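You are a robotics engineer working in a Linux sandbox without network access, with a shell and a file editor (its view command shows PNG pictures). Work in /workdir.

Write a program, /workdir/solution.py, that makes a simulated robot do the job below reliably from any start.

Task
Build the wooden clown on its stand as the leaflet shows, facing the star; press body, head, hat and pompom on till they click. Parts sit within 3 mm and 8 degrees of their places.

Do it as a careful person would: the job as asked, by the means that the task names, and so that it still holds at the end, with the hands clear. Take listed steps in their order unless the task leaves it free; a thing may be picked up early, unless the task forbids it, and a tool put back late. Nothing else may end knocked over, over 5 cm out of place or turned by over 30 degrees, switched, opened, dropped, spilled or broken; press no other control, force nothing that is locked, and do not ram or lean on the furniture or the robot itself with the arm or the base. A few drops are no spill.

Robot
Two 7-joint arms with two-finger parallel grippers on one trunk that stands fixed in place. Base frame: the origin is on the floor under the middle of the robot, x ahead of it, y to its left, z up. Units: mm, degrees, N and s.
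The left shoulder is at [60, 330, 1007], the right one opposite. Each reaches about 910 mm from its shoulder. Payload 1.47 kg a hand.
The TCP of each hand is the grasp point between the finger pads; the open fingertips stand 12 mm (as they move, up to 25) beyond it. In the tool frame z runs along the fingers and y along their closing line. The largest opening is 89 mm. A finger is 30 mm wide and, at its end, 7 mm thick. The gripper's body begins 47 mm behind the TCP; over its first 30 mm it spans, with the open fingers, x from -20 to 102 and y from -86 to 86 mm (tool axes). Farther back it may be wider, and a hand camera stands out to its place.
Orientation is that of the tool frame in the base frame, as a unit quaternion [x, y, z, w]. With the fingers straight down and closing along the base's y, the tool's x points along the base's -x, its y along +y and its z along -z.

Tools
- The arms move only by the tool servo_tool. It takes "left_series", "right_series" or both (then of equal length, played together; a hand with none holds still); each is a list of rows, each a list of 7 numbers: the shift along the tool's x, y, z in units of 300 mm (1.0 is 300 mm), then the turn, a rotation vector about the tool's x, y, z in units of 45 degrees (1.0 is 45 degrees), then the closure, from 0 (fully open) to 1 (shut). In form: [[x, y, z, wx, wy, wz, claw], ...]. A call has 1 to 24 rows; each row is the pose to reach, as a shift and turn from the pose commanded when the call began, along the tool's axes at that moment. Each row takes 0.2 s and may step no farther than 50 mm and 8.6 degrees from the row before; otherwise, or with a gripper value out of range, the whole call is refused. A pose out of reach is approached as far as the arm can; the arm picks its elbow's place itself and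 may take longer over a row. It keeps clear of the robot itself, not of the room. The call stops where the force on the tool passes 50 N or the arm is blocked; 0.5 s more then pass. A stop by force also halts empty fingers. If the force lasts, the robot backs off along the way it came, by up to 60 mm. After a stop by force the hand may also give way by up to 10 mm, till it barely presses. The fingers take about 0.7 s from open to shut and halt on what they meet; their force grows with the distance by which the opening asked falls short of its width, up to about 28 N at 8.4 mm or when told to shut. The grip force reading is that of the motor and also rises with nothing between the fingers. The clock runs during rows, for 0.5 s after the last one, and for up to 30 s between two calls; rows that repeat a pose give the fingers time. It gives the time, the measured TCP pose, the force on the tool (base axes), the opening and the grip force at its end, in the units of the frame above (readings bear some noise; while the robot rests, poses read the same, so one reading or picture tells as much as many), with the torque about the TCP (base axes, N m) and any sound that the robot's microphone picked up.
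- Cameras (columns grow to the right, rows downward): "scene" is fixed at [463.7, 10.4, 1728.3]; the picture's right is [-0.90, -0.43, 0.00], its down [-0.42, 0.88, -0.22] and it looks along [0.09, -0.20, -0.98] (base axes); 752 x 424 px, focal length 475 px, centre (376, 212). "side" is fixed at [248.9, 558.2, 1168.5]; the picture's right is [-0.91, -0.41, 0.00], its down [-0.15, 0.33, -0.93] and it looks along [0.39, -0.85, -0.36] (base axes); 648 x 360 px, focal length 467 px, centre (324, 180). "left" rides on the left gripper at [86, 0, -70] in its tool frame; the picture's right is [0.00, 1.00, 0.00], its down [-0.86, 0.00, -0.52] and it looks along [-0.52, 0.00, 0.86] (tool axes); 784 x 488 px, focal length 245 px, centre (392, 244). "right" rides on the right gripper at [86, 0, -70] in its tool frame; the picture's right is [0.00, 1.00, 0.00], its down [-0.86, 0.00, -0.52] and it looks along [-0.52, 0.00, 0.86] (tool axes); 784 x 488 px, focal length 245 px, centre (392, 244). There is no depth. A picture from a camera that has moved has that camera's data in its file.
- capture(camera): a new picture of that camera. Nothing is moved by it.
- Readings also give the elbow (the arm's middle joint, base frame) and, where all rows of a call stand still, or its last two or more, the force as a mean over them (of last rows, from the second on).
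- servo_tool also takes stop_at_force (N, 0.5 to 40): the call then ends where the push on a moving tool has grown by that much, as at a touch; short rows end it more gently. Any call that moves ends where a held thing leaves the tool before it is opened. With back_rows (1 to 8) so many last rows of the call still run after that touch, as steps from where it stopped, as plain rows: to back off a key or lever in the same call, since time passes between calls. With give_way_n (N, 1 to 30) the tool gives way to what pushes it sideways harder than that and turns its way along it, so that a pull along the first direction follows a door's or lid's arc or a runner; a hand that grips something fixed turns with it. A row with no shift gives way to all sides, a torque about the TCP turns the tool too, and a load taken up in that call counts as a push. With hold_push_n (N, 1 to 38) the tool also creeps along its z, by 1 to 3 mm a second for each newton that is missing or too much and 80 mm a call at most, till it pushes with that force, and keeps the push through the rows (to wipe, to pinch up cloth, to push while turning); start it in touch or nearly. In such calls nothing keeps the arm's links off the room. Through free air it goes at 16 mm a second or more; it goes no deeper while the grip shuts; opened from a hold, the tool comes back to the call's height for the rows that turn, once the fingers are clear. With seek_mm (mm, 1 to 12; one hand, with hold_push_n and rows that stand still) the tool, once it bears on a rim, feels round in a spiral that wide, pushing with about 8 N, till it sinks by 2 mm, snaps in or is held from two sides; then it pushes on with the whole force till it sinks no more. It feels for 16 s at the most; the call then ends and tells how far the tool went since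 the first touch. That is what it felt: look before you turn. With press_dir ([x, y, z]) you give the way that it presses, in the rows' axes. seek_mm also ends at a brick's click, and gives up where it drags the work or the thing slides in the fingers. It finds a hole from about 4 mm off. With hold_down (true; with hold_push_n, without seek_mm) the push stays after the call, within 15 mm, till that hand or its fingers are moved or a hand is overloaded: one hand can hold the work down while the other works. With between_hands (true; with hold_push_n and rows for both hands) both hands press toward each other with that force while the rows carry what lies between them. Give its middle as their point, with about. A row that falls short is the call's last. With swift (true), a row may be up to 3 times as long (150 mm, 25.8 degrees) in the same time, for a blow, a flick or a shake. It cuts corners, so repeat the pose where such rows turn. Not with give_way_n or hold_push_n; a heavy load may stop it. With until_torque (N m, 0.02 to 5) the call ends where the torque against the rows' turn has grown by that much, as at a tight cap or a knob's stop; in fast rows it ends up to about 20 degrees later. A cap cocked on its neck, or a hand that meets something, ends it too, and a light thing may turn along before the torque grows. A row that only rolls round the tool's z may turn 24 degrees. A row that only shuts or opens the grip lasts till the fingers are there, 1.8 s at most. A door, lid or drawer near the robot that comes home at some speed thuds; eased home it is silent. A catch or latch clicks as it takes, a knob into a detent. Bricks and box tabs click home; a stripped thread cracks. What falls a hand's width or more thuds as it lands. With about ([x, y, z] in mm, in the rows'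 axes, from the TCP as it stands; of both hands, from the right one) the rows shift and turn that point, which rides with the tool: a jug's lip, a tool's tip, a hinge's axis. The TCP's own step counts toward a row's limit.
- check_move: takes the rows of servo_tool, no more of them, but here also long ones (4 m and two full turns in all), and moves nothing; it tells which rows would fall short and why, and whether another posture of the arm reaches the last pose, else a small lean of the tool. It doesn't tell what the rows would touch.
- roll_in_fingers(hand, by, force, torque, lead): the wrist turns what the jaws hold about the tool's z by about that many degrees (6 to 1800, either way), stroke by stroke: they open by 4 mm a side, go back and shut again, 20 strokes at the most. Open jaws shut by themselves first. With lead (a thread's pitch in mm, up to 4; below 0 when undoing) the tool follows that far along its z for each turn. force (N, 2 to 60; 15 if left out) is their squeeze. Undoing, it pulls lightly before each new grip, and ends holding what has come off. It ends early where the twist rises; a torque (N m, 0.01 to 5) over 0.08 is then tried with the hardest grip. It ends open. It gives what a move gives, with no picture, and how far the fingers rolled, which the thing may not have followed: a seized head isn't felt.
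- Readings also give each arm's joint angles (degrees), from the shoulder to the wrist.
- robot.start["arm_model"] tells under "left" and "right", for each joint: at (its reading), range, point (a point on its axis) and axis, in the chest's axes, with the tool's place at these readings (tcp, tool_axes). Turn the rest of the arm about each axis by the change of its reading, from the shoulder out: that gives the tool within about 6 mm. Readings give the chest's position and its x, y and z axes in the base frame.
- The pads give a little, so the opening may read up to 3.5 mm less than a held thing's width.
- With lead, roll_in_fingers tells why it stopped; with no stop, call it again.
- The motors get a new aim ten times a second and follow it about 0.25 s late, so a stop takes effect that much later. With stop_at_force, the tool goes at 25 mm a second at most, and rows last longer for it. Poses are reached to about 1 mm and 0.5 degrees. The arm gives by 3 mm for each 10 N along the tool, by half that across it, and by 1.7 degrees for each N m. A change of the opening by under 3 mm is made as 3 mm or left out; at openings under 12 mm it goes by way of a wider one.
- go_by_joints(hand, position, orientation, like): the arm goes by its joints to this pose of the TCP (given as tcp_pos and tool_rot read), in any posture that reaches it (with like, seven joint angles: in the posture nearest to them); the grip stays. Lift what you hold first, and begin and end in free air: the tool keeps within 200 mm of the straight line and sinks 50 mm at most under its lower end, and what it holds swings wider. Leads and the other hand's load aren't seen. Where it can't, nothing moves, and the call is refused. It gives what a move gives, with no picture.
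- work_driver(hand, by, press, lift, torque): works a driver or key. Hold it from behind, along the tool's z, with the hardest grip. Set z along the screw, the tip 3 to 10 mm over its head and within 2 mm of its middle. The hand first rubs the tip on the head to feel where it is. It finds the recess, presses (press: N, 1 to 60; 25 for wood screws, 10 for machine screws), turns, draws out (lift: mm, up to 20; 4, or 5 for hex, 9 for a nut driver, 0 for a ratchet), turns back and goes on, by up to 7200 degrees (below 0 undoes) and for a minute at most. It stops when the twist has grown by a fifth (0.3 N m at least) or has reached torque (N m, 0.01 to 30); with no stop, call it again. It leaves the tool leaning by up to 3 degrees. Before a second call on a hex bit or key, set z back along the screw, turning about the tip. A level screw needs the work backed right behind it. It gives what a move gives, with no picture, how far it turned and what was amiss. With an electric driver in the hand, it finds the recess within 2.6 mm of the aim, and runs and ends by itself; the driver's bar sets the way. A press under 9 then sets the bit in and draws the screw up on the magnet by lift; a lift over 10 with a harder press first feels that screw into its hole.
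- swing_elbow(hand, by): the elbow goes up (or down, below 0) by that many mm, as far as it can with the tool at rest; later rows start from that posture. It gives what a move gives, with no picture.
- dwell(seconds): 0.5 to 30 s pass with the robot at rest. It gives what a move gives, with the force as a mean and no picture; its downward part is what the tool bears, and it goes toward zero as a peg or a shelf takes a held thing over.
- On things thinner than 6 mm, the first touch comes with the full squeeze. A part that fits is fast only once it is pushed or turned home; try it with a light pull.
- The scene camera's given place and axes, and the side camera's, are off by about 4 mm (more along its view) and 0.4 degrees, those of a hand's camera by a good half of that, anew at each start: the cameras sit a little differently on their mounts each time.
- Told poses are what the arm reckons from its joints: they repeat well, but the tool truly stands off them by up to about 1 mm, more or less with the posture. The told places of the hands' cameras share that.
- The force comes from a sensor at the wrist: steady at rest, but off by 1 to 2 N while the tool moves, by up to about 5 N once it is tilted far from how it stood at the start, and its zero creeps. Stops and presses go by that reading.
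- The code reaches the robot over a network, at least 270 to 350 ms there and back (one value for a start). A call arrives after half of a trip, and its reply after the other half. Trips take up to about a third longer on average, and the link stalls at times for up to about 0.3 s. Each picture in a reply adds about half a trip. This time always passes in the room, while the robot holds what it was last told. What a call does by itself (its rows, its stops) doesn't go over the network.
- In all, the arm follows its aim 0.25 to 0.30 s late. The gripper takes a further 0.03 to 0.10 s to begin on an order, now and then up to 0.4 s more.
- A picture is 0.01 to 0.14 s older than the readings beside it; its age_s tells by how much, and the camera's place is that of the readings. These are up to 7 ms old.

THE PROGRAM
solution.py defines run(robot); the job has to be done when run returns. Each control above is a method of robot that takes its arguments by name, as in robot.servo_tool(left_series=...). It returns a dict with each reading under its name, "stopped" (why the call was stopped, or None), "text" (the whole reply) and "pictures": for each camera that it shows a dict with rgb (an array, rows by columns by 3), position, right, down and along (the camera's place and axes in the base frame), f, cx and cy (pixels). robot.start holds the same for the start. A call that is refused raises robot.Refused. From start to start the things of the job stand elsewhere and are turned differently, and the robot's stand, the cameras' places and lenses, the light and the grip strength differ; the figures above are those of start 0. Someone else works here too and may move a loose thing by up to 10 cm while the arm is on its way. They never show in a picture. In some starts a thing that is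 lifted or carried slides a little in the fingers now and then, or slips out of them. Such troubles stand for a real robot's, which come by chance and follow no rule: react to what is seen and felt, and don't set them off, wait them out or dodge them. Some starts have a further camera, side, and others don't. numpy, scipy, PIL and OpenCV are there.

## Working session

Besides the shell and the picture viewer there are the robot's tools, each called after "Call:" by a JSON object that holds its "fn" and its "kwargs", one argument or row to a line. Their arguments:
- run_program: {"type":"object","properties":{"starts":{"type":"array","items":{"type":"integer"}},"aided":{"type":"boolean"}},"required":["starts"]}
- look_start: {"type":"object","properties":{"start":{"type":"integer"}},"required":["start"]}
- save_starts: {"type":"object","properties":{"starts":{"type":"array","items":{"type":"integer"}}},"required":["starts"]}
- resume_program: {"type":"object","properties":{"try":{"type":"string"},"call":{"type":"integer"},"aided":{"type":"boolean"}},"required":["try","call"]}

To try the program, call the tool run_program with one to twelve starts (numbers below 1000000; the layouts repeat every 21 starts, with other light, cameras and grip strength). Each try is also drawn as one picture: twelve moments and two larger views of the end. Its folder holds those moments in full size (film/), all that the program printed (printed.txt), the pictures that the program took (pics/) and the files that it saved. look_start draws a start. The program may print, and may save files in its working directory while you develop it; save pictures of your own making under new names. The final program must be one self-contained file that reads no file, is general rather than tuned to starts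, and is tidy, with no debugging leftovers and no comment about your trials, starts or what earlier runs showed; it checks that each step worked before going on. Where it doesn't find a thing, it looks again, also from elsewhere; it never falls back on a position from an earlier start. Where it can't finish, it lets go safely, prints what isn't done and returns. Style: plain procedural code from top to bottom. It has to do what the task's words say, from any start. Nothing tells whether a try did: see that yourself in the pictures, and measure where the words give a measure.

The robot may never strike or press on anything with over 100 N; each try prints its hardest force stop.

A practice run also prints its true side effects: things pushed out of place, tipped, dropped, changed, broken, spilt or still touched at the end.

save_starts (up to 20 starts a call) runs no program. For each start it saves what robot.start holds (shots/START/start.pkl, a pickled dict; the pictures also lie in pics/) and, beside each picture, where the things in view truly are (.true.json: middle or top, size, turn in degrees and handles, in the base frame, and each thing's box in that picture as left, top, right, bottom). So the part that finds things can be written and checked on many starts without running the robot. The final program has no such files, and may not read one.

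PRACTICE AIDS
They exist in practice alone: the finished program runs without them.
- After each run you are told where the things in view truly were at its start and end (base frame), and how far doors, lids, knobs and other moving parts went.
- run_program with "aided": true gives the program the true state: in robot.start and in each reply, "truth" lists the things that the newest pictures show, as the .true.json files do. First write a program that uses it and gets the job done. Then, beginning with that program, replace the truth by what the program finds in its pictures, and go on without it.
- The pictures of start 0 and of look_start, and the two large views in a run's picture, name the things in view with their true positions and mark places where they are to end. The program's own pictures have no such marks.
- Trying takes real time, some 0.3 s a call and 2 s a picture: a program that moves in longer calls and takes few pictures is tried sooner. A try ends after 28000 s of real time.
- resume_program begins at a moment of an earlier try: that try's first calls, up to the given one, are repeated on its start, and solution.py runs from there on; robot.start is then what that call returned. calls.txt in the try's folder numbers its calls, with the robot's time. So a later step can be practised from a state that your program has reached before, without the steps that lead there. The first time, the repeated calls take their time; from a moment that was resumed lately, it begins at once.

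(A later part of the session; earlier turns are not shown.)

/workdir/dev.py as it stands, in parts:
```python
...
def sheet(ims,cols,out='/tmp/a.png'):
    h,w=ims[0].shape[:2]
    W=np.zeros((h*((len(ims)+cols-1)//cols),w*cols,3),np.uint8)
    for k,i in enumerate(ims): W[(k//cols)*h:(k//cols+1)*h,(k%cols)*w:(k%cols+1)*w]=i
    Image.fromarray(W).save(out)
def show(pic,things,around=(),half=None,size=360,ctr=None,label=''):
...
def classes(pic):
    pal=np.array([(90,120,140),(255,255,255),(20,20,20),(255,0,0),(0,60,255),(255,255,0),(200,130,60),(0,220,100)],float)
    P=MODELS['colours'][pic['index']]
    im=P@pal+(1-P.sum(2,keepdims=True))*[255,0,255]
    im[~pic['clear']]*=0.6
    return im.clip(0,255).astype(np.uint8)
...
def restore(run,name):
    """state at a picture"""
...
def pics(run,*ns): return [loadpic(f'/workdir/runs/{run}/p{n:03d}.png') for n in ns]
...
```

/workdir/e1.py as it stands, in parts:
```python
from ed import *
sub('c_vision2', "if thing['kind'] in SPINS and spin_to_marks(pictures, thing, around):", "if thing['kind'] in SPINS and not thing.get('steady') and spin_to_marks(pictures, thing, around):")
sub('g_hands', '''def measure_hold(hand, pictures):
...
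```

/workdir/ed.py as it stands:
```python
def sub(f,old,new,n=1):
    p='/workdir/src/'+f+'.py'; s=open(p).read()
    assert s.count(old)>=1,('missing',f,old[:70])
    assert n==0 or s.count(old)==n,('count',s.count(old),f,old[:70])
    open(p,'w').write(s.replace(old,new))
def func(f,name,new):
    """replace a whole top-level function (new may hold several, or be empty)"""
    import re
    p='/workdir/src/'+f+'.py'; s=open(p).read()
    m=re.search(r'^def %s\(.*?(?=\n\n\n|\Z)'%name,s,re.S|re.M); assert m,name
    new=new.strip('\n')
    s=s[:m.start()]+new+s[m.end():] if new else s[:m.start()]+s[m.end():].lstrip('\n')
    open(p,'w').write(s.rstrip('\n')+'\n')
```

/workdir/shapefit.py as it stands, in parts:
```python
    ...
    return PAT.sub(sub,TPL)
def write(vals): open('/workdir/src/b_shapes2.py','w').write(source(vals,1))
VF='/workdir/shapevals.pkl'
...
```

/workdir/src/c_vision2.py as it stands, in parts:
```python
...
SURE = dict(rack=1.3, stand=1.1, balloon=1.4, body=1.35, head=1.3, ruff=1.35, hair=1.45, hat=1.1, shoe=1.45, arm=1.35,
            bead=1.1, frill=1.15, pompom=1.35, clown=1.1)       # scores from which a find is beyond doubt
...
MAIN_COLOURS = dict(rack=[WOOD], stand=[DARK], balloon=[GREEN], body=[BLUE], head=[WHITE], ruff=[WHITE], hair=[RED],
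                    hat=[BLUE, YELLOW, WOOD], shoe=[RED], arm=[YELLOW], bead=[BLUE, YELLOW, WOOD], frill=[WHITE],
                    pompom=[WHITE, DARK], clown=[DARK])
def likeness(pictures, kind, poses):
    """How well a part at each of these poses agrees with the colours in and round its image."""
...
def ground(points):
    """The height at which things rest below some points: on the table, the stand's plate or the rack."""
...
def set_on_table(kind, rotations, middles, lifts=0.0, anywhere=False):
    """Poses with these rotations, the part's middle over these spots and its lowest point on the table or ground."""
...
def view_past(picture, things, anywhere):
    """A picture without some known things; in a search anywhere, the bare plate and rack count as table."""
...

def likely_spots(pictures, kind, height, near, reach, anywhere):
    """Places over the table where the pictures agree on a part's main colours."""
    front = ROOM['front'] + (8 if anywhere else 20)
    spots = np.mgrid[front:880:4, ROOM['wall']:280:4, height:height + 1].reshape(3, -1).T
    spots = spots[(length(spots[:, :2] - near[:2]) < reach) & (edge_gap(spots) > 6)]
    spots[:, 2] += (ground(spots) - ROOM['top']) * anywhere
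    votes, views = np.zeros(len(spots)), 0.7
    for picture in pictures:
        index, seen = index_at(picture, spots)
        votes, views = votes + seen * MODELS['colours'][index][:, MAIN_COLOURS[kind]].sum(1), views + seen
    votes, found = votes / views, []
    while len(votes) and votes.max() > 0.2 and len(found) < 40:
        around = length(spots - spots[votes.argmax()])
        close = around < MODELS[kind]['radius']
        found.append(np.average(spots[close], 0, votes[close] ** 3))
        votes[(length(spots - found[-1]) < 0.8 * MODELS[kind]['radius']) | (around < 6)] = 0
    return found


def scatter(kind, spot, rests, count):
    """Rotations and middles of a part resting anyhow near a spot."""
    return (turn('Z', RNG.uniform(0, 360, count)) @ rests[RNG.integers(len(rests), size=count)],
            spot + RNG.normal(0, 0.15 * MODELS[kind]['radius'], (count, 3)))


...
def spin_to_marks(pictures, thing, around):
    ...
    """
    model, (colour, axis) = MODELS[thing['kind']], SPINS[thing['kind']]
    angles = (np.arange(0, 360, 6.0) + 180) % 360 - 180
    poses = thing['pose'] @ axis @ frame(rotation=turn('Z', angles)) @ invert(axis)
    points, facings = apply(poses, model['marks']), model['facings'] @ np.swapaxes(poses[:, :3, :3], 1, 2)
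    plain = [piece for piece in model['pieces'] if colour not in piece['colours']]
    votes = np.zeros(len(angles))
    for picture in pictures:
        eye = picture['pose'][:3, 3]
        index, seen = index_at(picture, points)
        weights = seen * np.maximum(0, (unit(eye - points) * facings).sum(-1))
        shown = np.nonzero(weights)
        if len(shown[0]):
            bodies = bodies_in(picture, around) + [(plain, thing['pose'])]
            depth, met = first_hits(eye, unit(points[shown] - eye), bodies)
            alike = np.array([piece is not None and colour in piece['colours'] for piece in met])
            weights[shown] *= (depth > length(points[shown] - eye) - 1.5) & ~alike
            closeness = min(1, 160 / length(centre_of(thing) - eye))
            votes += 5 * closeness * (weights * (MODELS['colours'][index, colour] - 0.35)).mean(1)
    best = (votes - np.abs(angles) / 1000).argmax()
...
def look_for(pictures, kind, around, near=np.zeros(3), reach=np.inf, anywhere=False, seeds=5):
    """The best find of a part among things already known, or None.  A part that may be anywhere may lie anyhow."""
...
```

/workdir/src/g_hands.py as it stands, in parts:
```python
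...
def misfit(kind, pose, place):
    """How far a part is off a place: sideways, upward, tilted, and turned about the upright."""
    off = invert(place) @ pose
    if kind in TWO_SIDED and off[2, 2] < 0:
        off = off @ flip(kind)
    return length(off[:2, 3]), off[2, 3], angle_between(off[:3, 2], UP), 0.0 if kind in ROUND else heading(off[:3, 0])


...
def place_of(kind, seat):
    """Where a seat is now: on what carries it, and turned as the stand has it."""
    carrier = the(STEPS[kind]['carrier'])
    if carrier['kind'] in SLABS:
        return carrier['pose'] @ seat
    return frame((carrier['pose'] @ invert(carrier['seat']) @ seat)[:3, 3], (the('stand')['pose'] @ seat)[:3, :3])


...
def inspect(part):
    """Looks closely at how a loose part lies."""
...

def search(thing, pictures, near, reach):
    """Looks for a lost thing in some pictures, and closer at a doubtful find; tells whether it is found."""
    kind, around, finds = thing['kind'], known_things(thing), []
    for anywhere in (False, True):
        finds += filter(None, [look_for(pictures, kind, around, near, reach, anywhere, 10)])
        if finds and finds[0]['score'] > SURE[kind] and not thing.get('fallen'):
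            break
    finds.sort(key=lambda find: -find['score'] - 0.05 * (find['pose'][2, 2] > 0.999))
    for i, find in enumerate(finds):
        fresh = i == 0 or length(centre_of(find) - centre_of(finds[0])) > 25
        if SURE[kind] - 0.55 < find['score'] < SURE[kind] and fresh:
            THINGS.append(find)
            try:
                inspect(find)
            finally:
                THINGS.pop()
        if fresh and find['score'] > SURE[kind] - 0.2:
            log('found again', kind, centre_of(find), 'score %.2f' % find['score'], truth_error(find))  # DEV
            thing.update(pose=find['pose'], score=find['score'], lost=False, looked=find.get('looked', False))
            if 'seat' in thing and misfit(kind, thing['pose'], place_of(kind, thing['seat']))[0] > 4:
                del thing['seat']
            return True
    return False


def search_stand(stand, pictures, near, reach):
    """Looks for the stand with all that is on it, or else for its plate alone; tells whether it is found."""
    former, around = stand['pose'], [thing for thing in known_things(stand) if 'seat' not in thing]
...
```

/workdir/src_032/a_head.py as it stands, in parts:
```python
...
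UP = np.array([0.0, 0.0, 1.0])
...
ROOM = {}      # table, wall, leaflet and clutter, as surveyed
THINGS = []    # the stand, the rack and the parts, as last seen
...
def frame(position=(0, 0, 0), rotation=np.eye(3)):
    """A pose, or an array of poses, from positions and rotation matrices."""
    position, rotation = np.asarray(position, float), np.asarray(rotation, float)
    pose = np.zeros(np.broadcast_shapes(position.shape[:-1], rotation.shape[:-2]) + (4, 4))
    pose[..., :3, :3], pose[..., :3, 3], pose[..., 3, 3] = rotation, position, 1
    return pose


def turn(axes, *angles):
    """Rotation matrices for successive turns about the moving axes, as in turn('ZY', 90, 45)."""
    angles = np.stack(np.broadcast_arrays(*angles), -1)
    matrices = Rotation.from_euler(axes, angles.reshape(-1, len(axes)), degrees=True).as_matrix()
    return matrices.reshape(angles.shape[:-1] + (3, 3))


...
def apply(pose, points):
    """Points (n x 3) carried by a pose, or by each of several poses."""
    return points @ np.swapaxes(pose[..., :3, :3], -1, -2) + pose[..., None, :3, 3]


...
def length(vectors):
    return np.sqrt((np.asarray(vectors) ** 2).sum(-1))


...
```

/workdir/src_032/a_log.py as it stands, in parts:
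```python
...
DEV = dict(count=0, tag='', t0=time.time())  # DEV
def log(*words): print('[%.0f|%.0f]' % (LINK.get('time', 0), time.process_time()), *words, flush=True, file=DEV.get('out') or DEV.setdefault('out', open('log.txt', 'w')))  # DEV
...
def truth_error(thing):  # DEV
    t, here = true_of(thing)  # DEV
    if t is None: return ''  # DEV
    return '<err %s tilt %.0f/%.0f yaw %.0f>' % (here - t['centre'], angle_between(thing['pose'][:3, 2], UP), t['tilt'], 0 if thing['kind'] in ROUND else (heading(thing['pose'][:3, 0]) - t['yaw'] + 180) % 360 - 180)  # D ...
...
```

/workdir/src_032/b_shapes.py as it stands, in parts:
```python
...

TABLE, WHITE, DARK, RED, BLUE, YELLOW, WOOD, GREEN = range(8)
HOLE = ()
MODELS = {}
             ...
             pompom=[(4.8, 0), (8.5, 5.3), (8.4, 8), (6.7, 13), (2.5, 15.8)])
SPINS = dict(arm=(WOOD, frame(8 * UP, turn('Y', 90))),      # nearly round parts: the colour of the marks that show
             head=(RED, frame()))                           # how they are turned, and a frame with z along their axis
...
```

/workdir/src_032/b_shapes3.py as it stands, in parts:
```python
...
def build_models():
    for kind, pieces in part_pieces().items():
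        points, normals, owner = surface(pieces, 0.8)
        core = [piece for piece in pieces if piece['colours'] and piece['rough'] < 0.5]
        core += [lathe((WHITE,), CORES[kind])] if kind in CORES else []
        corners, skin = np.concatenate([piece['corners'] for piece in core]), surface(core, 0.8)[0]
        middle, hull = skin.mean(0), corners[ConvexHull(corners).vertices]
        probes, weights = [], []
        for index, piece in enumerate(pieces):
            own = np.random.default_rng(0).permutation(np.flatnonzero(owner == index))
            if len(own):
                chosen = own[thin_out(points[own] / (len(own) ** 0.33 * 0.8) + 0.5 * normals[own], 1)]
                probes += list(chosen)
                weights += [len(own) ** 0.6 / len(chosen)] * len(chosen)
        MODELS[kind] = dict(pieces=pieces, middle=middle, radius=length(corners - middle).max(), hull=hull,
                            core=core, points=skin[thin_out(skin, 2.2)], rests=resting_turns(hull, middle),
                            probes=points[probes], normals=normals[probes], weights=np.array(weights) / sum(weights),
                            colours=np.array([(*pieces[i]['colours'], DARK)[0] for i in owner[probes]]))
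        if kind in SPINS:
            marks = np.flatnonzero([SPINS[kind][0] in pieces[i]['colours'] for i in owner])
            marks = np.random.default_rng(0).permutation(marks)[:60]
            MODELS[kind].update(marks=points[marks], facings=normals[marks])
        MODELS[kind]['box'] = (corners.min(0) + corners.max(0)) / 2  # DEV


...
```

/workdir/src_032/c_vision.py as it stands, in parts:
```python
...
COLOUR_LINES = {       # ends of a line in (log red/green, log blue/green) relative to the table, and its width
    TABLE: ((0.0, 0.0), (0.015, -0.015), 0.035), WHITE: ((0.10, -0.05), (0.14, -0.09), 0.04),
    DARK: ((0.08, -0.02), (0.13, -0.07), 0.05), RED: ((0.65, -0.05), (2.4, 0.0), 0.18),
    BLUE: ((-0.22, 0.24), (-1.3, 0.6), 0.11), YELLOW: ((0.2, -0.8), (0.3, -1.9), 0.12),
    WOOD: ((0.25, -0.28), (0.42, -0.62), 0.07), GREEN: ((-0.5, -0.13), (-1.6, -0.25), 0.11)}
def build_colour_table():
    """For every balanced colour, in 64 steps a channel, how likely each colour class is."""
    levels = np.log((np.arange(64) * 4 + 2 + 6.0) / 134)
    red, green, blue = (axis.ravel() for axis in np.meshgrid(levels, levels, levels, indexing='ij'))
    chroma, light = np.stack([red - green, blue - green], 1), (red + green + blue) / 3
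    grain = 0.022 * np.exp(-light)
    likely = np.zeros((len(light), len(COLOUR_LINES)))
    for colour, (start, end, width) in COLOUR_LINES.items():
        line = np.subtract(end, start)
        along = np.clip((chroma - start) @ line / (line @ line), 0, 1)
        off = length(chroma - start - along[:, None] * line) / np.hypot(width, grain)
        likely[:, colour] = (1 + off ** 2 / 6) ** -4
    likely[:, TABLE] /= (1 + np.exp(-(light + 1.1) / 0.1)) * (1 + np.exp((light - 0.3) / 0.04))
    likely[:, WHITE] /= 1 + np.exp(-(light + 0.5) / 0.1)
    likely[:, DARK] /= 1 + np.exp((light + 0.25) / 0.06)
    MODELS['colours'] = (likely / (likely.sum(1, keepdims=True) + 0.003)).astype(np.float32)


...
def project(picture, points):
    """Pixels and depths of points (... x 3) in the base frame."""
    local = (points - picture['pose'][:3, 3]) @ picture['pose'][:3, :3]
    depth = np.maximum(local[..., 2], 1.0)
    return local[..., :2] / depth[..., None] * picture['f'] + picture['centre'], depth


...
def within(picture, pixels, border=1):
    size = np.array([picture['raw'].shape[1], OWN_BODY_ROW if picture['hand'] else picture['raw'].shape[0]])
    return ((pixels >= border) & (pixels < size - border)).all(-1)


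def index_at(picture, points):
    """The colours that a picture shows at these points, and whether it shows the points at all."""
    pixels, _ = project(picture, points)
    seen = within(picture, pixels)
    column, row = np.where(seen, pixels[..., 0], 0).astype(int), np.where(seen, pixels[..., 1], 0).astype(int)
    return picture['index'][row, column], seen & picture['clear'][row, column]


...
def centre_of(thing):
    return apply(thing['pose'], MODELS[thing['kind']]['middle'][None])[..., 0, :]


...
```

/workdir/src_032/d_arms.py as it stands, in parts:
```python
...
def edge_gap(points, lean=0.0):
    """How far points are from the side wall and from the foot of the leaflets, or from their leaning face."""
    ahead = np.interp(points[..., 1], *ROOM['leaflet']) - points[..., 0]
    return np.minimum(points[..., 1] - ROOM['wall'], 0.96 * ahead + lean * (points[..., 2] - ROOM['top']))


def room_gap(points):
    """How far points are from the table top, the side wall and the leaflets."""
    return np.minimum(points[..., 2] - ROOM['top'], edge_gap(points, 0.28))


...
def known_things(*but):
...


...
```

View /tmp/a.png

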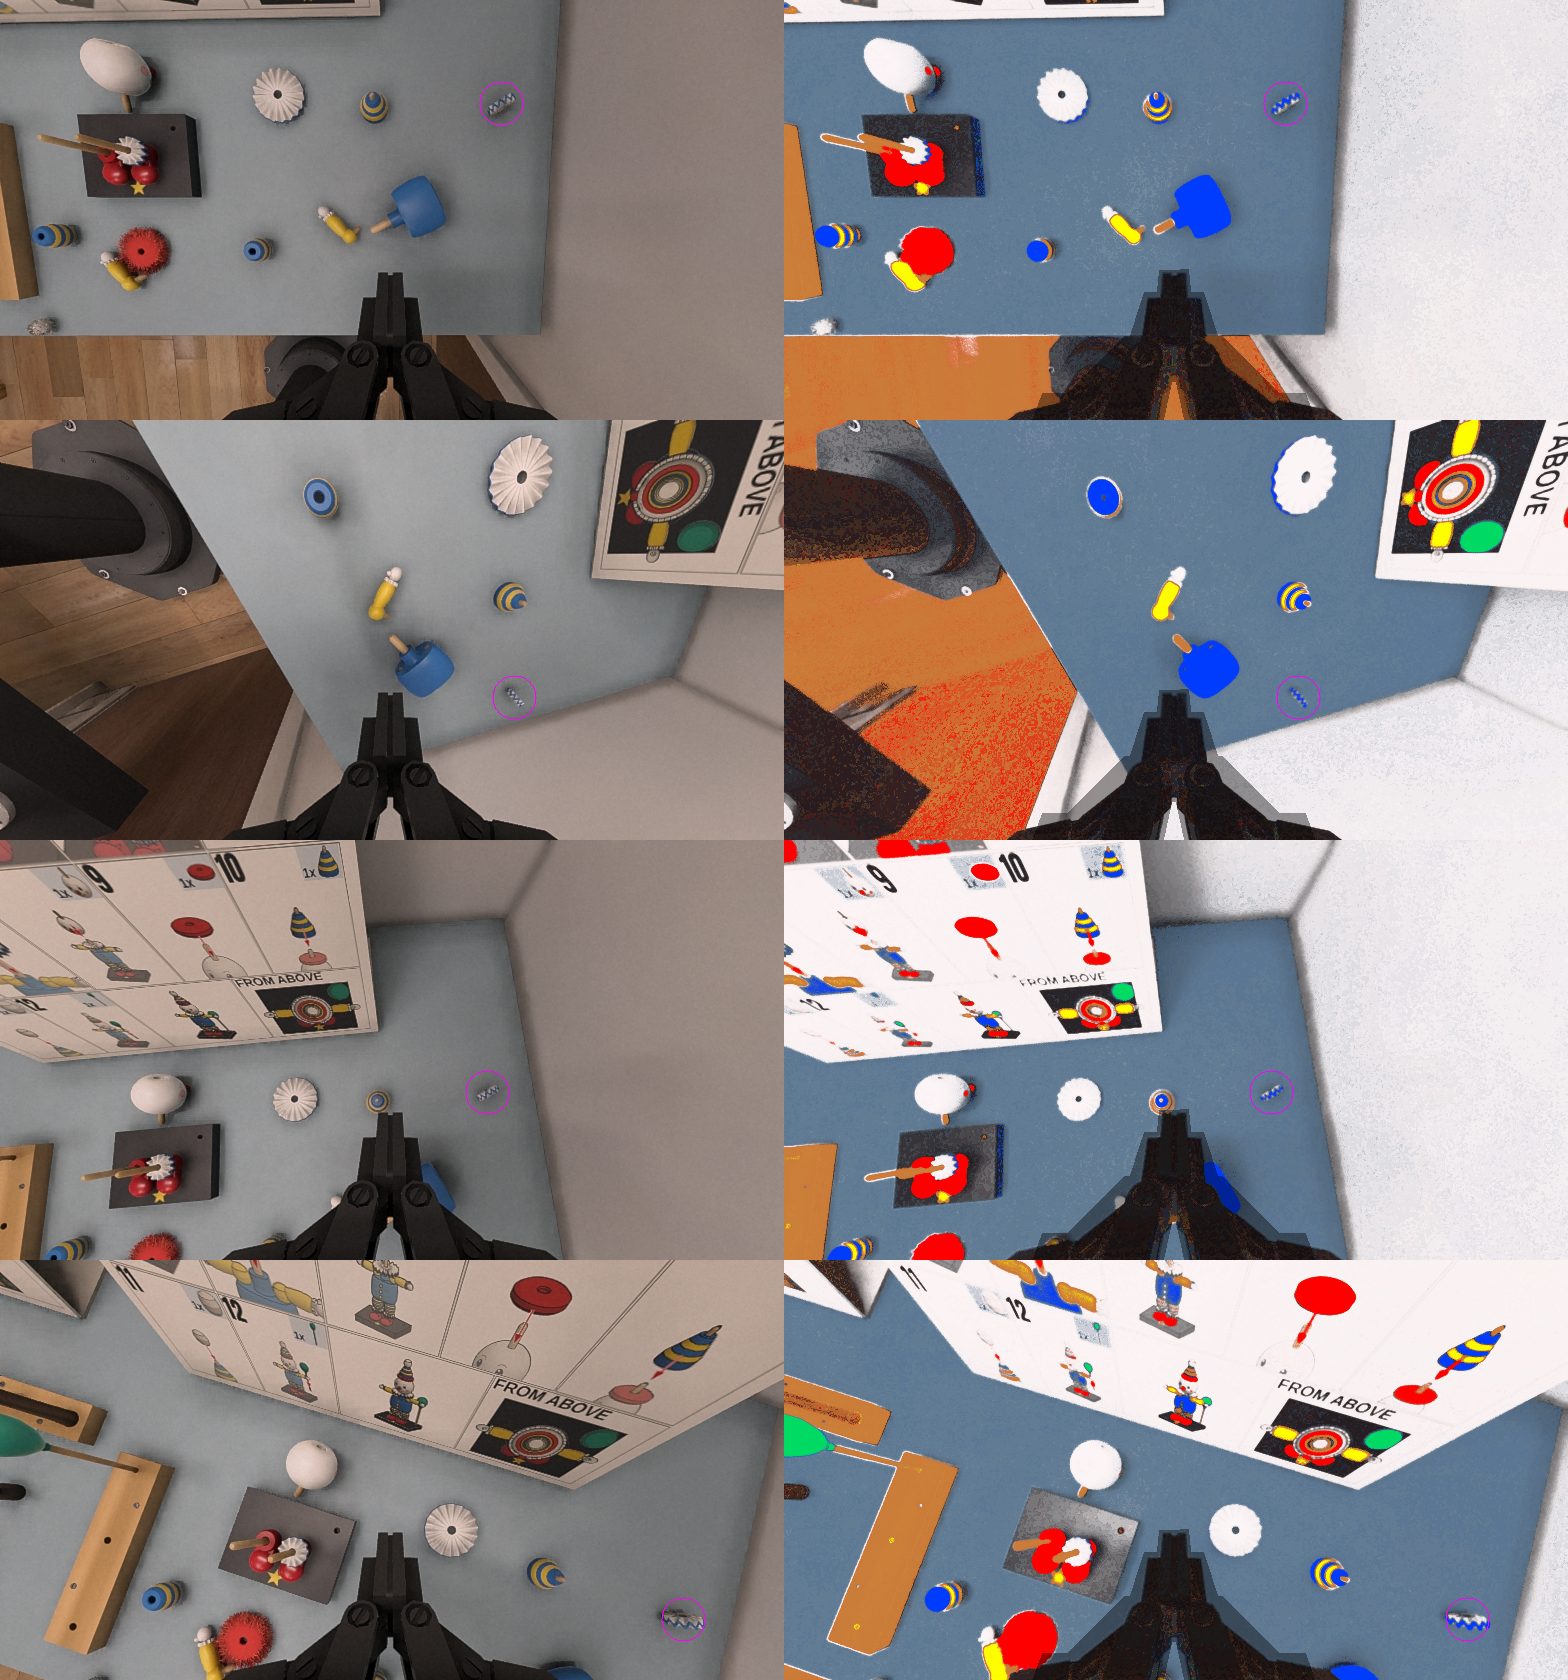

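```bash
cd /workdir && cat > e.py <<'EOF'
from ed import *
func('c_vision2','likely_spots','''def over_table(picture, points):
    """Whether a picture shows some points against the table, not against the floor, the wall or the leaflets."""
    eye = picture['pose'][:3, 3]
    behind = eye + (points - eye) * ((eye[2] - ROOM['top']) / np.maximum(eye[2] - points[..., 2:], 1))
    return (behind[..., 0] > ROOM['front'] + 12) & (edge_gap(behind, 0.28) > 7)


def likely_spots(pictures, kind, height, near, reach, anywhere):
    """Places over the table where the pictures agree on a part's main colours, or on the trim of a ring on edge."""
    front = ROOM['front'] + (8 if anywhere else 20)
    spots = np.mgrid[front:880:4, ROOM['wall']:280:4, height:height + 1].reshape(3, -1).T
    spots = spots[(length(spots[:, :2] - near[:2]) < reach) & (edge_gap(spots) > 6)]
    spots[:, 2] += (ground(spots) - ROOM['top']) * anywhere
    sought = MAIN_COLOURS[kind] + [BLUE] * (anywhere and kind in ('frill', 'ruff'))
    votes, views = np.zeros(len(spots)), 0.7
    for picture in pictures:
        index, seen = index_at(picture, spots)
        colours = MODELS['colours'][index]
        if anywhere:
            seen &= over_table(picture, spots) | (colours[:, [WHITE, DARK, WOOD]].sum(1) < 0.5)
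        votes, views = votes + seen * colours[:, sought].sum(1), views + seen
    votes, found = votes / views, []
    while len(votes) and votes.max() > 0.2 and len(found) < 40:
        around = length(spots - spots[votes.argmax()])
        close = around < MODELS[kind]['radius']
        found.append(np.average(spots[close], 0, votes[close] ** 3))
        votes[(length(spots - found[-1]) < 0.8 * MODELS[kind]['radius']) | (around < 6)] = 0
    return found
''')
sub('e_survey',"""        eye = picture['pose'][:3, 3]
        behind = eye + (cells - eye) * ((eye[2] - ROOM['top']) / np.maximum(eye[2] - cells[..., 2:], 1))
        seen &= free | ((behind[..., 0] > ROOM['front'] + 12) & (room_gap(behind + 10 * UP) > 7))
""","""        seen &= free | over_table(picture, cells)
""")
sub('c_vision2',"(edge_gap(behind, 0.28) > 7)","(edge_gap(behind) > 4.2)")
EOF
./py e.py; cat > t_edge.py <<'EOF'
from dev import *
import re
def cases(run):
    """(kind, picture numbers) of every search in a run"""
    out=[];cur=[];kind=None;last=None
    for l in open(f'runs/{run}/log.txt'):
        m=re.search(r'SETBACK the (\w+) (slipped out|is not where|is nowhere|is not seen)',l)
        if m: kind=m.group(1);cur=[];continue
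        m=re.search(r'picture p(\d+)',l)
        if m and kind:
            if last=='cand': cur=[]
            cur.append(int(m.group(1)));last='pic'
        if kind and 'candidate '+kind in l and last=='pic' and cur:
            if len(cur)>=3 : out.append((kind,cur))
            last='cand'
        if 'found again' in l or '== ' in l: kind=None
    return out
if __name__=='__main__':
  for run in sys.argv[2:]:
    for kind,ns in [c for c in cases(run) if c[0] in sys.argv[1].split(',') and len(c[1])>=int(os.environ.get('N',3))][:int(os.environ.get('M',9))]:
        s=restore(run,'p%03d'%ns[-1]); ps=pics(run,*ns)
        th=[t for t in THINGS if t['kind']==kind and t.get('lost')]
        if not th: continue
        th=th[0]; DEV['out']=sys.stdout if os.environ.get('V') else open('/dev/null','w')
        DEV['truth']=[t for p in ps for t in p['truth'] or []]
        t0=time.process_time()
        f=look_for(ps,kind,known_things(th),centre_of(th),190 if len(ns)<6 else np.inf,True,10)
        print(run,kind,ns[0],len(ns),f and (centre_of(f),'score %.2f support %.2f'%(f['score'],f['support']),truth_error(f)),'%.1fs'%(time.process_time()-t0))
EOF
V=1 N=8 M=1 ./py t_edge.py frill,ruff 032_start8 032_start11 032_start15 | cut -c1-170
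```

```text
[0|3]   settle frill tilt 13 support 0.71 score 1.05 -> ['1 0.39 0.52']
[0|4]   candidate frill [ 599.7  -167.71  755.57] tilt 13 score 1.05 support 0.71
[0|4]   candidate frill [570.86 255.9  755.72] tilt 97 score 0.41 support 0.27
[0|4]   candidate frill [561.62 267.01 758.87] tilt 100 score 0.56 support 0.37
[0|4]   candidate frill [759.44 198.53 749.38] tilt 18 score 0.31 support 0.21
[0|4]   candidate frill [ 748.73 -425.28  753.5 ] tilt 90 score 0.75 support 0.65
032_start8 frill 66 12 (array([ 599.7 , -167.71,  755.57]), 'score 1.05 support 0.71', '<err [ -99.31 -107.62  -15.43] tilt 13/0 yaw 0>') 2.5s
[0|7]   candidate frill [774.43 277.1  751.55] tilt 91 score 0.49 support 0.33
[0|7]   candidate frill [560.75 260.3  758.15] tilt 81 score 0.56 support 0.34
[0|7]   candidate frill [760.78 274.11 755.06] tilt 130 score 0.43 support 0.22
[0|7]   candidate frill [563.82 269.82 744.88] tilt 8 score 0.46 support 0.28
[0|7]   candidate frill [505.96 271.8  758.29] tilt 64 score 0.37 support 0.34
[0|7]   candidate frill [508.36 181.97 760.5 ] tilt 53 score 0.15 support 0.23
[0|7]   candidate frill [784.41   2.14 759.91] tilt 66 score 0.82 support 0.67
[0|7]   candidate frill [734.26 222.16 748.97] tilt 96 score 0.20 support 0.18
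032_start11 frill 81 12 (array([784.41,   2.14, 759.91]), 'score 0.82 support 0.67', '<err [249.4  -20.94  15.87] tilt 66/0 yaw 0>') 2.9s
[0|10]   candidate ruff [ 849.83 -152.32  766.73] tilt 68 score 1.03 support 0.47
[0|10]   candidate ruff [ 696.01 -484.53  770.15] tilt 90 score 0.51 support 0.14
[0|10]   candidate ruff [ 599.63 -477.03  772.02] tilt 109 score 0.45 support 0.19
[0|10]   candidate ruff [ 657.94 -477.28  771.48] tilt 110 score 0.41 support 0.18
[0|10]   candidate ruff [ 497.56 -144.03  778.67] tilt 78 score 0.36 support 0.13
[0|10]   candidate ruff [751.96 263.26 755.15] tilt 17 score 0.40 support 0.20
[0|10]   candidate ruff [747.45 208.89 748.88] tilt 166 score 0.23 support 0.18
[0|10]   candidate ruff [487.3  271.93 768.45] tilt 88 score 0.18 support 0.12
[0|10]   candidate ruff [569.59 257.06 766.1 ] tilt 79 score 0.27 support 0.19
032_start15 ruff 230 14 (array([ 849.83, -152.32,  766.73]), 'score 1.03 support 0.47', '<err [223.82 315.52  -0.24] tilt 68/90 yaw 0>') 2.5s
```

```bash
cd /workdir && cat > v.py <<'EOF'
from dev import *
ims=[]
for run,ns,P in (('032_start11',(81,82,83,84,85,86),(652,-432,753.)),('032_start15',(230,231,232,233,234,235),(626,-468,767.))):
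    s=restore(run,'p%03d'%ns[0]); ps=pics(run,*ns); row=[];row2=[]
    for p in ps:
        u=project(p,np.array(P))[0].astype(int)
        for r,im in ((row,np.clip(p['rgb'],0,255).astype(np.uint8)),(row2,classes(p))):
            im=cv2.copyMakeBorder(im,500,500,500,500,cv2.BORDER_CONSTANT); v=np.clip(u+500,60,1200)
            r.append(cv2.resize(im[v[1]-60:v[1]+60,v[0]-60:v[0]+60],(240,240),interpolation=cv2.INTER_CUBIC))
    ims+=row+row2
sheet(ims,6)
EOF
./py v.py
```

```text
(no output)
```

View /tmp/a.png

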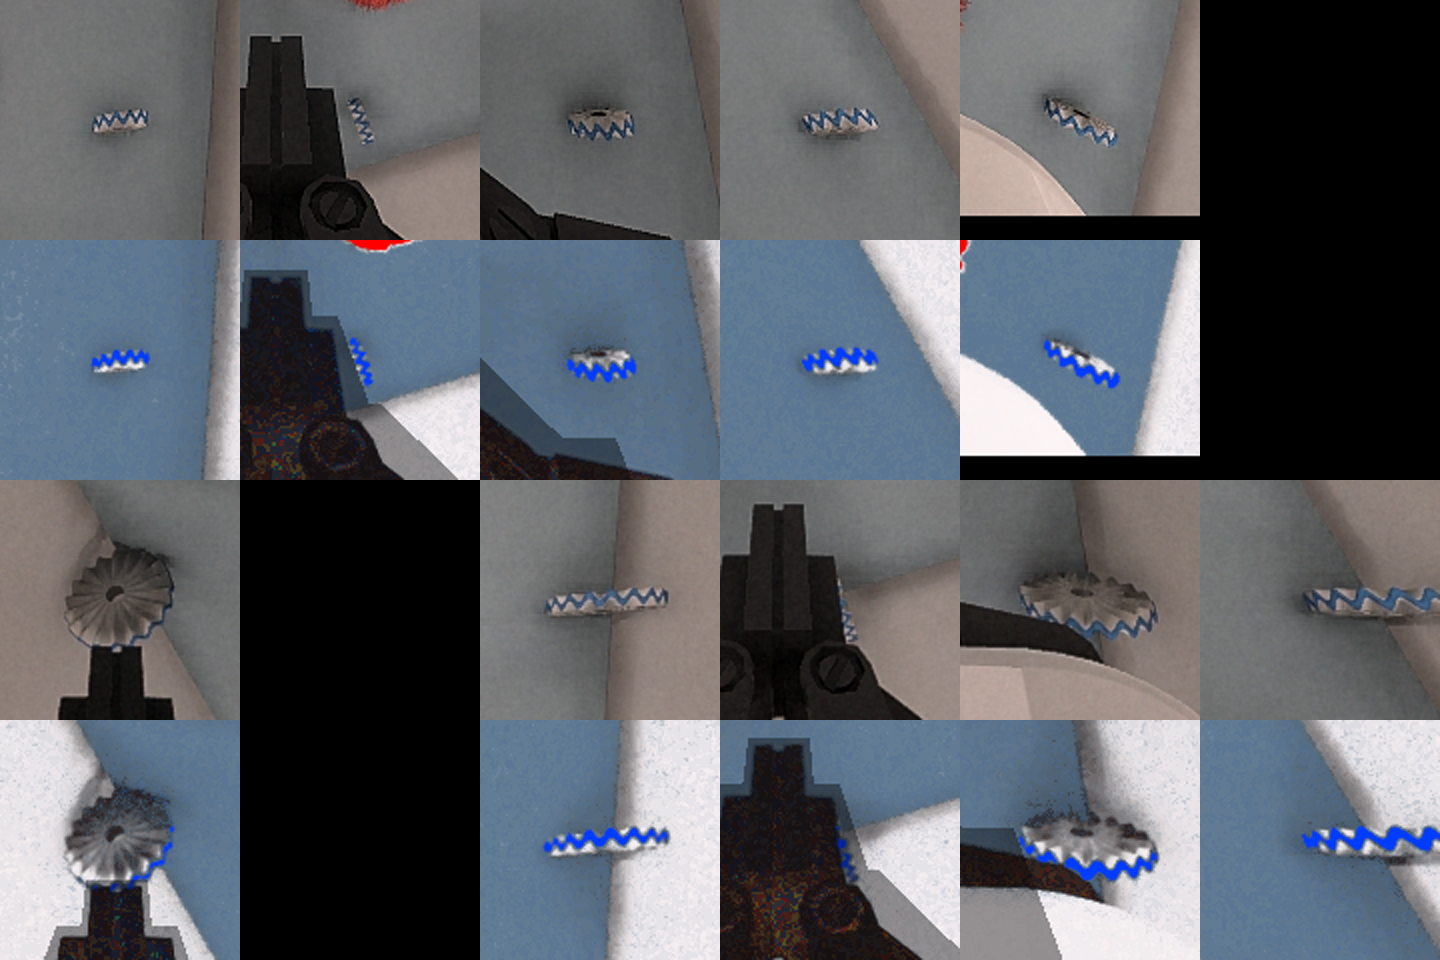

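```bash
cd /workdir && cat > v.py <<'EOF'
from dev import *
for run,ns,P,kind in (('032_start11',range(81,93),(652,-432,753.),'frill'),('032_start8',range(66,78),(749,-426,753.),'frill'),('032_start15',range(232,244),(626,-468,767.),'ruff')):
    s=restore(run,'p%03d'%ns[-1]); ps=pics(run,*ns)
    th=[t for t in THINGS if t['kind']==kind and t.get('lost')][0]
    model=MODELS[kind]; around=known_things(th)
    views = [view_past(picture, around, True) for picture in ps]; rests=model['rests']
    print(run,'wall',ROOM['wall'],'on edge share',(abs(rests[:,2,2])<0.5).mean())
    main = model['probes'][np.isin(model['colours'], MAIN_COLOURS[kind])]
    height = np.percentile(apply(set_on_table(kind, rests, np.zeros(3)), main)[..., 2], 60)
    out=[]
    for spot in likely_spots(views, kind, height, np.zeros(3), np.inf, True):
        close = sorted((view for view in views if within(view, project(view, spot)[0], 15)),key=lambda view: project(view, spot)[1])[:7]
        poses = set_on_table(kind, *scatter(kind, spot, rests, 30), anywhere=True)
        out.append((likeness(close, kind, poses).max(),len(out),spot.round(),length(spot[:2]-P[:2]).round()))
    out.sort(key=lambda o:-o[0])
    print(height,len(out))
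    for i,o in enumerate(out):
        if i<6 or o[3]<30: print('  ',i,o)
    close = sorted((view for view in views if within(view, project(view, np.array(P))[0], 15)),key=lambda view: project(view, np.array(P))[1])[:7]
    poses=frame(P,turn('ZX',np.arange(0,180,5.),90))@frame(-model['middle'])
    print('true likeness',likeness(close,kind,poses).max())
EOF
./py v.py
```

```text
032_start11 wall -488.0 on edge share 0.3
746.8123058882684 40
   0 (np.float64(0.10454150400698792), 30, array([561., 275., 747.]), np.float64(713.0))
   1 (np.float64(0.08049196375028733), 6, array([559., 263., 747.]), np.float64(701.0))
   2 (np.float64(0.040769187077263104), 21, array([502., 262., 747.]), np.float64(710.0))
   3 (np.float64(0.025744067850705845), 32, array([499., 178., 747.]), np.float64(629.0))
   4 (np.float64(-0.0004889307478800481), 22, array([725., 217., 747.]), np.float64(653.0))
   5 (np.float64(-0.015378893593935466), 34, array([778., 275., 747.]), np.float64(718.0))
   6 (np.float64(-0.02060430766393434), 1, array([ 653., -442.,  747.]), np.float64(10.0))
   8 (np.float64(-0.03709959243989509), 2, array([ 650., -425.,  747.]), np.float64(7.0))
   18 (np.float64(-0.14911349469746604), 33, array([ 641., -442.,  747.]), np.float64(15.0))
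   19 (np.float64(-0.15262075368612515), 15, array([ 656., -457.,  747.]), np.float64(25.0))
true likeness 0.0958775996006635
032_start8 wall -488.0 on edge share 0.3
746.8123058882684 40
   0 (np.float64(0.12489151531292278), 24, array([567., 251., 747.]), np.float64(701.0))
   1 (np.float64(0.07370001685702832), 11, array([558., 264., 747.]), np.float64(716.0))
   2 (np.float64(0.028757345477992954), 0, array([ 748., -425.,  747.]), np.float64(2.0))
   3 (np.float64(0.02824428252489574), 34, array([726., 268., 747.]), np.float64(694.0))
   4 (np.float64(-0.0026510232194930025), 35, array([726., 223., 747.]), np.float64(650.0))
   5 (np.float64(-0.020240688647277363), 31, array([726., 244., 747.]), np.float64(671.0))
   10 (np.float64(-0.13298338679407465), 1, array([ 753., -442.,  747.]), np.float64(16.0))
   12 (np.float64(-0.1599374052662175), 22, array([ 754., -455.,  747.]), np.float64(29.0))
true likeness 0.08689682140595137
032_start15 wall -490.0 on edge share 0.11
746.8803153278816 37
   0 (np.float64(0.16188263326461685), 2, array([ 620., -468.,  747.]), np.float64(6.0))
   1 (np.float64(0.13723487982782245), 3, array([ 601., -481.,  747.]), np.float64(28.0))
   2 (np.float64(0.06378543072546136), 26, array([ 505., -121.,  747.]), np.float64(367.0))
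   3 (np.float64(0.019066005167712174), 1, array([560., 261., 747.]), np.float64(732.0))
   4 (np.float64(0.015848211333401238), 19, array([ 504., -257.,  747.]), np.float64(244.0))
   5 (np.float64(0.009926314378979402), 21, array([504.,  65., 747.]), np.float64(546.0))
true likeness 0.1293682956480978
```

```bash
cd /workdir && grep -n "MODELS\['colours'\]" src/*.py | cut -c1-170 && cat > e.py <<'EOF'
from ed import *
sub('b_shapes',"TABLE, WHITE, DARK, RED, BLUE, YELLOW, WOOD, GREEN = range(8)","TABLE, WHITE, DARK, RED, BLUE, YELLOW, WOOD, GREEN, TRIM = range(9)      # the trim of the pleats is blue and white")
sub('c_vision',"""    MODELS['colours'] = (likely / (likely.sum(1, keepdims=True) + 0.003)).astype(np.float32)""","""    likely /= likely.sum(1, keepdims=True) + 0.003
    MODELS['colours'] = np.c_[likely, likely[:, WHITE] + likely[:, BLUE]].astype(np.float32)""")
sub('b_shapes3',"""        if kind in SPINS:
""","""        if kind in PLEATED:
            MODELS[kind]['colours'][(np.abs(normals[probes, 2]) < 0.5) & (owner[probes] == 0)] = TRIM
        if kind in SPINS:
""")
sub('b_shapes',"SPINS = dict(","PLEATED = ('frill', 'ruff')\nSPINS = dict(")
sub('c_vision2',"""    sought = MAIN_COLOURS[kind] + [BLUE] * (anywhere and kind in ('frill', 'ruff'))
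""","""    sought = [TRIM] if anywhere and kind in PLEATED else MAIN_COLOURS[kind]
""")
EOF
./py e.py; sed -i 's/P=MODELS\[.colours.\]\[pic\[.index.\]\]$/P=MODELS["colours"][pic["index"]][...,:8]/' dev.py; sed -n 135,200p src/c_vision.py;  V=1 N=8 M=1 ./py t_edge.py frill,ruff 032_start8 032_start11 032_start15 | cut -c1-170
```

```text
src/c_vision.py:32:    MODELS['colours'] = (likely / (likely.sum(1, keepdims=True) + 0.003)).astype(np.float32)
src/c_vision.py:173:    own = (MODELS['colours'][colour_index(profile)] * line['colours'][:, None]).sum(2)
src/c_vision2.py:19:    main = MODELS['colours'][:, MAIN_COLOURS[kind]].sum(1)
src/c_vision2.py:25:        agreement = MODELS['colours'][index, model['colours']]
src/c_vision2.py:28:        inner = inner + (weight * (agreement - 0.7 * MODELS['colours'][index, TABLE])).sum(1)
src/c_vision2.py:32:        outer = outer + (weight * (main[index] - 0.5 * MODELS['colours'][index, TABLE])).sum(1)
src/c_vision2.py:65:            bare = MODELS['colours'][index, pieces[0]['colours'][0]] > 0.4
src/c_vision2.py:89:        colours = MODELS['colours'][index]
src/c_vision2.py:162:            votes += 5 * closeness * (weights * (MODELS['colours'][index, colour] - 0.35)).mean(1)
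src/e_survey.py:32:        votes, views = votes + weight * MODELS['colours'][index, TABLE], views + weight
src/e_survey.py:50:        plain = (MODELS['colours'][picture['index'], TABLE] > 0.5) | (cv2.dilate(np.uint8(known), np.ones((4, 4))) > 0)
src/g_hands.py:320:        shares += list(MODELS['colours'][index[seen]][:, MAIN_COLOURS['hat']].sum(1))
        side = np.searchsorted(run, marks) - 1
        share = (marks - run[side]) / length(sides)[side]
        a, b = ring[side], following[side]
        share = share * depth[a] / (share * depth[a] + (1 - share) * depth[b])
        points = piece['corners'][a] + share[:, None] * (piece['corners'][b] - piece['corners'][a])
        rows.append((points, unit(sides[side])[:, ::-1] * [1, -1], np.full(count, piece, object)))
    if not rows:
        return None
    points, normals, owner = (np.concatenate(column) for column in zip(*rows))
    pixels, depth = project(picture, apply(pose, points))
    probes = np.concatenate([pixels - 0.5 * normals, pixels + 1.2 * normals])
    reach, met = first_hits(picture['pose'][:3, 3], rays(picture, probes), [(pieces, pose)] + others)
    count = len(points)
    good = within(picture, pixels, 4)
    for i in np.flatnonzero(good):
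        beyond = met[count + i]
        hidden = reach[count + i] < depth[i] - 4
        alike = beyond is not None and set(beyond['colours']) & set(owner[i]['colours'])
        good[i] = met[i] is owner[i] and not hidden and not alike
    if good.sum() < 3:
        return None
    colours = np.zeros((good.sum(), len(COLOUR_LINES)), np.float32)
    for i, piece in enumerate(owner[good]):
        colours[i, list(piece['colours'])] = 1
    rough = np.array([piece['rough'] for piece in owner[good]])
    return dict(points=points[good], normals=normals[good], pixels=pixels[good], colours=colours, pose=pose,
                fuzzy=rough > 0.5, coarse=np.hypot(1, rough * picture['f'] / depth[good]),
                weights=np.array([piece['weight'] for piece in owner[good]]))


def find_edges(picture, line, reach):
    """For each point of an outline: how many coarse pixels out the picture's edge lies, and how well it fits."""
    steps = np.arange(-reach - 3, reach + 3.1, 0.5)
    outward = line['normals'] * line['coarse'][:, None]
    profile = 0
    for side in (-0.8, 0, 0.8):
        spots = (line['pixels'] + side * outward[:, ::-1] * [1, -1] - 0.5)[:, None] + outward[:, None] * steps[:, None]
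        profile = profile + cv2.remap(picture['rgb'], spots.astype(np.float32), None, cv2.INTER_LINEAR,
                                      borderMode=cv2.BORDER_REPLICATE) / 3
    own = (MODELS['colours'][colour_index(profile)] * line['colours'][:, None]).sum(2)
    middle = np.arange(6, len(steps) - 6)
    drop = sum(own[:, middle - k] - own[:, middle + k] for k in (2, 3, 4, 5)) / 4
    drop[(line['colours'].sum(1) != 1) & ~line['fuzzy']] = 0.7
    profile[line['fuzzy']] = 25 * own[line['fuzzy'], :, None]
    slope = length(profile[:, 4:] + profile[:, 3:-1] - profile[:, 1:-3] - profile[:, :-4]) / 3
    before, peak, after = (slope[:, middle - 2 + k] for k in (-1, 0, 1))
    fitness = (peak >= before) * (peak > after) * peak / (peak + 12) * (0.1 + np.clip(drop, 0, 0.9))
    best = (fitness * np.exp(-0.5 * (steps[middle] / reach) ** 2)).argmax(1)
    pick = np.arange(len(best)), best
    fraction = 0.5 * (before[pick] - after[pick]) / np.minimum(before[pick] - 2 * peak[pick] + after[pick], -1e-6)
    return steps[middle][best] + 0.5 * np.clip(fraction, -1, 1), fitness[pick]


def bodies_in(picture, things):
    return picture['hands'] + [(MODELS[thing['kind']]['pieces'], thing['pose']) for thing in things]


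def finger_outline(picture):
    """The straight edges that a camera sees of its own open fingers."""
    shares = np.linspace(0, 1, 10)[:, None]
    points = np.concatenate([start + shares * (end - start) for start, end in FINGER_EDGES])
    ways = np.repeat(unit(FINGER_EDGES[:, 1] - FINGER_EDGES[:, 0]), len(shares), 0)
    points, ways = np.r_[points, points * [1, -1, 1]], np.r_[ways, ways * [-1, 1, -1]]
    tool = picture['told'] @ invert(CAMERA_MOUNT)
    pixels = project(picture, apply(tool, points))[0]
    normals = unit(project(picture, apply(tool, points + ways))[0] - pixels)[:, ::-1] * [1, -1]Traceback (most recent call last):
  File "/workdir/t_edge.py", line 27, in <module>
    f=look_for(ps,kind,known_things(th),centre_of(th),190 if len(ns)<6 else np.inf,True,10)
  File "/workdir/src/c_vision2.py", line 272, in look_for
    thing = refine(close, dict(kind=kind, pose=pose), around)
  File "/workdir/src/c_vision2.py", line 208, in refine
    fit(pictures, [thing], [leeway or leeway_at_rest(thing)], around, reaches, anchor)
    ~~~^^^^^^^^^^^^^^^^^^^^^^^^^^^^^^^^^^^^^^^^^^^^^^^^^^^^^^^^^^^^^^^^^^^^^^^^^^^^^^^
  File "/workdir/src/c_vision.py", line 258, in fit
    blocks.append((slopes, *find_edges(view, line, reach), line['weights'], np.full(len(points), t)))
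                            ~~~~~~~~~~^^^^^^^^^^^^^^^^^^^
  File "/workdir/src/c_vision.py", line 174, in find_edges
    own = (MODELS['colours'][colour_index(profile)] * line['colours'][:, None]).sum(2)
           ~~~~~~~~~~~~~~~~~~~~~~~~~~~~~~~~~~~~~~~~~^~~~~~~~~~~~~~~~~~~~~~~~~~
ValueError: operands could not be broadcast together with shapes (21,37,9) (21,1,8) 
```

```bash
cd /workdir && cat > e.py <<'EOF'
from ed import *
sub('c_vision',"np.zeros((good.sum(), len(COLOUR_LINES)), np.float32)","np.zeros((good.sum(), TRIM + 1), np.float32)")
func('g_hands','search','''def search(thing, pictures, near, reach):
    """Looks for a lost thing in some pictures, and closer at doubtful finds; tells whether it is found."""
    kind, around = thing['kind'], known_things(thing)
    for _ in range(3):
        finds = []
        for anywhere in (False, True):
            finds += filter(None, [look_for(pictures, kind, around, near, reach, anywhere, 10)])
            if finds and finds[0]['score'] > SURE[kind] and not thing.get('fallen'):
                break
        find = max(finds, key=lambda find: find['score'] + 0.05 * (find['pose'][2, 2] > 0.999), default=None)
        if find is None or find['score'] < SURE[kind] - 0.55:
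            break
        around.append(dict(find))
        if find['score'] < SURE[kind]:
            THINGS.append(find)
            try:
                inspect(find)
            finally:
                THINGS.pop()
        if find['score'] > SURE[kind] - 0.2:
            log('found again', kind, centre_of(find), 'score %.2f' % find['score'], truth_error(find))  # DEV
            thing.update(pose=find['pose'], score=find['score'], lost=False, looked=find.get('looked', False))
            if 'seat' in thing and misfit(kind, thing['pose'], place_of(kind, thing['seat']))[0] > 4:
                del thing['seat']
            return True
    return False
''')
EOF
./py e.py; V=1 N=8 M=1 ./py t_edge.py frill,ruff 032_start8 032_start11 032_start15 | cut -c1-170
```

```text
[0|4]   candidate frill [ 597.05 -169.71  752.5 ] tilt 77 score 1.27 support 0.65
[0|4]   candidate frill [ 748.63 -425.06  753.55] tilt 91 score 1.10 support 0.65
[0|4]   candidate frill [ 748.7  -425.29  753.55] tilt 91 score 1.13 support 0.66
032_start8 frill 66 12 (array([ 597.05, -169.71,  752.5 ]), 'score 1.27 support 0.65', '<err [-101.98 -109.66  -18.56] tilt 77/0 yaw 0>') 2.4s
[0|6]   settle frill tilt 10 support 0.63 score 0.88 -> ['1 0.57 0.74']
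[0|6]   candidate frill [ 651.54 -430.93  754.43] tilt 90 score 1.14 support 0.69
[0|6]   candidate frill [ 651.69 -430.97  753.89] tilt 91 score 1.18 support 0.68
[0|6]   candidate frill [783.51  16.89 744.  ] tilt 0 score 0.74 support 0.57
[0|6]   candidate frill [561.65 261.45 752.92] tilt 87 score 0.43 support 0.29
032_start11 frill 81 12 (array([ 651.69, -430.97,  753.89]), 'score 1.18 support 0.68', '<err [-0.31  1.07  0.81] tilt 91/90 yaw 0>') 2.3s
[0|9]   candidate ruff [ 596.61 -479.49  767.74] tilt 112 score 0.53 support 0.24
[0|9]   candidate ruff [ 661.99 -484.9   771.33] tilt 101 score 0.50 support 0.20
[0|9]   candidate ruff [ 495.21 -150.21  767.13] tilt 104 score 0.46 support 0.18
[0|9]   candidate ruff [751.88 263.78 755.13] tilt 18 score 0.35 support 0.20
[0|9]   candidate ruff [751.42 262.61 759.4 ] tilt 17 score 0.31 support 0.19
[0|9]   candidate ruff [566.36 266.68 766.16] tilt 80 score 0.39 support 0.24
[0|9]   candidate ruff [751.87 209.99 743.57] tilt 12 score 0.28 support 0.17
032_start15 ruff 230 14 (array([ 596.61, -479.49,  767.74]), 'score 0.53 support 0.24', '<err [-29.29 -11.54   0.62] tilt 112/90 yaw 0>') 2.1s
```

```bash
cd /workdir && cat > v.py <<'EOF'
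from dev import *
run='032_start8'; s=restore(run,'p077'); ps=pics(run,66,67,68,69,70,71)
th=[t for t in THINGS if t['kind']=='frill' and t.get('lost')][0]
DEV['out']=open('/dev/null','w')
f=look_for(ps,'frill',known_things(th),np.array([597,-170,750.]),30,True,10)
print(centre_of(f),f['score'])
for t in known_things():
    if length(centre_of(t)-centre_of(f))<90: print(t['kind'],centre_of(t))
print([(t['name'],t['centre']) for t in ps[0]['truth'] if length(np.array(t['centre'])-centre_of(f))<90])
sheet([show(p,[f],known_things(th),half=40,size=260) for p in ps],6)
EOF
./py v.py
```

```text
[ 597.22 -165.91  752.37] 1.4423076171635214
bead [ 602.57 -167.13  751.69]
[('striped leg bead', [599.0, -168.0, 752.0])]
```

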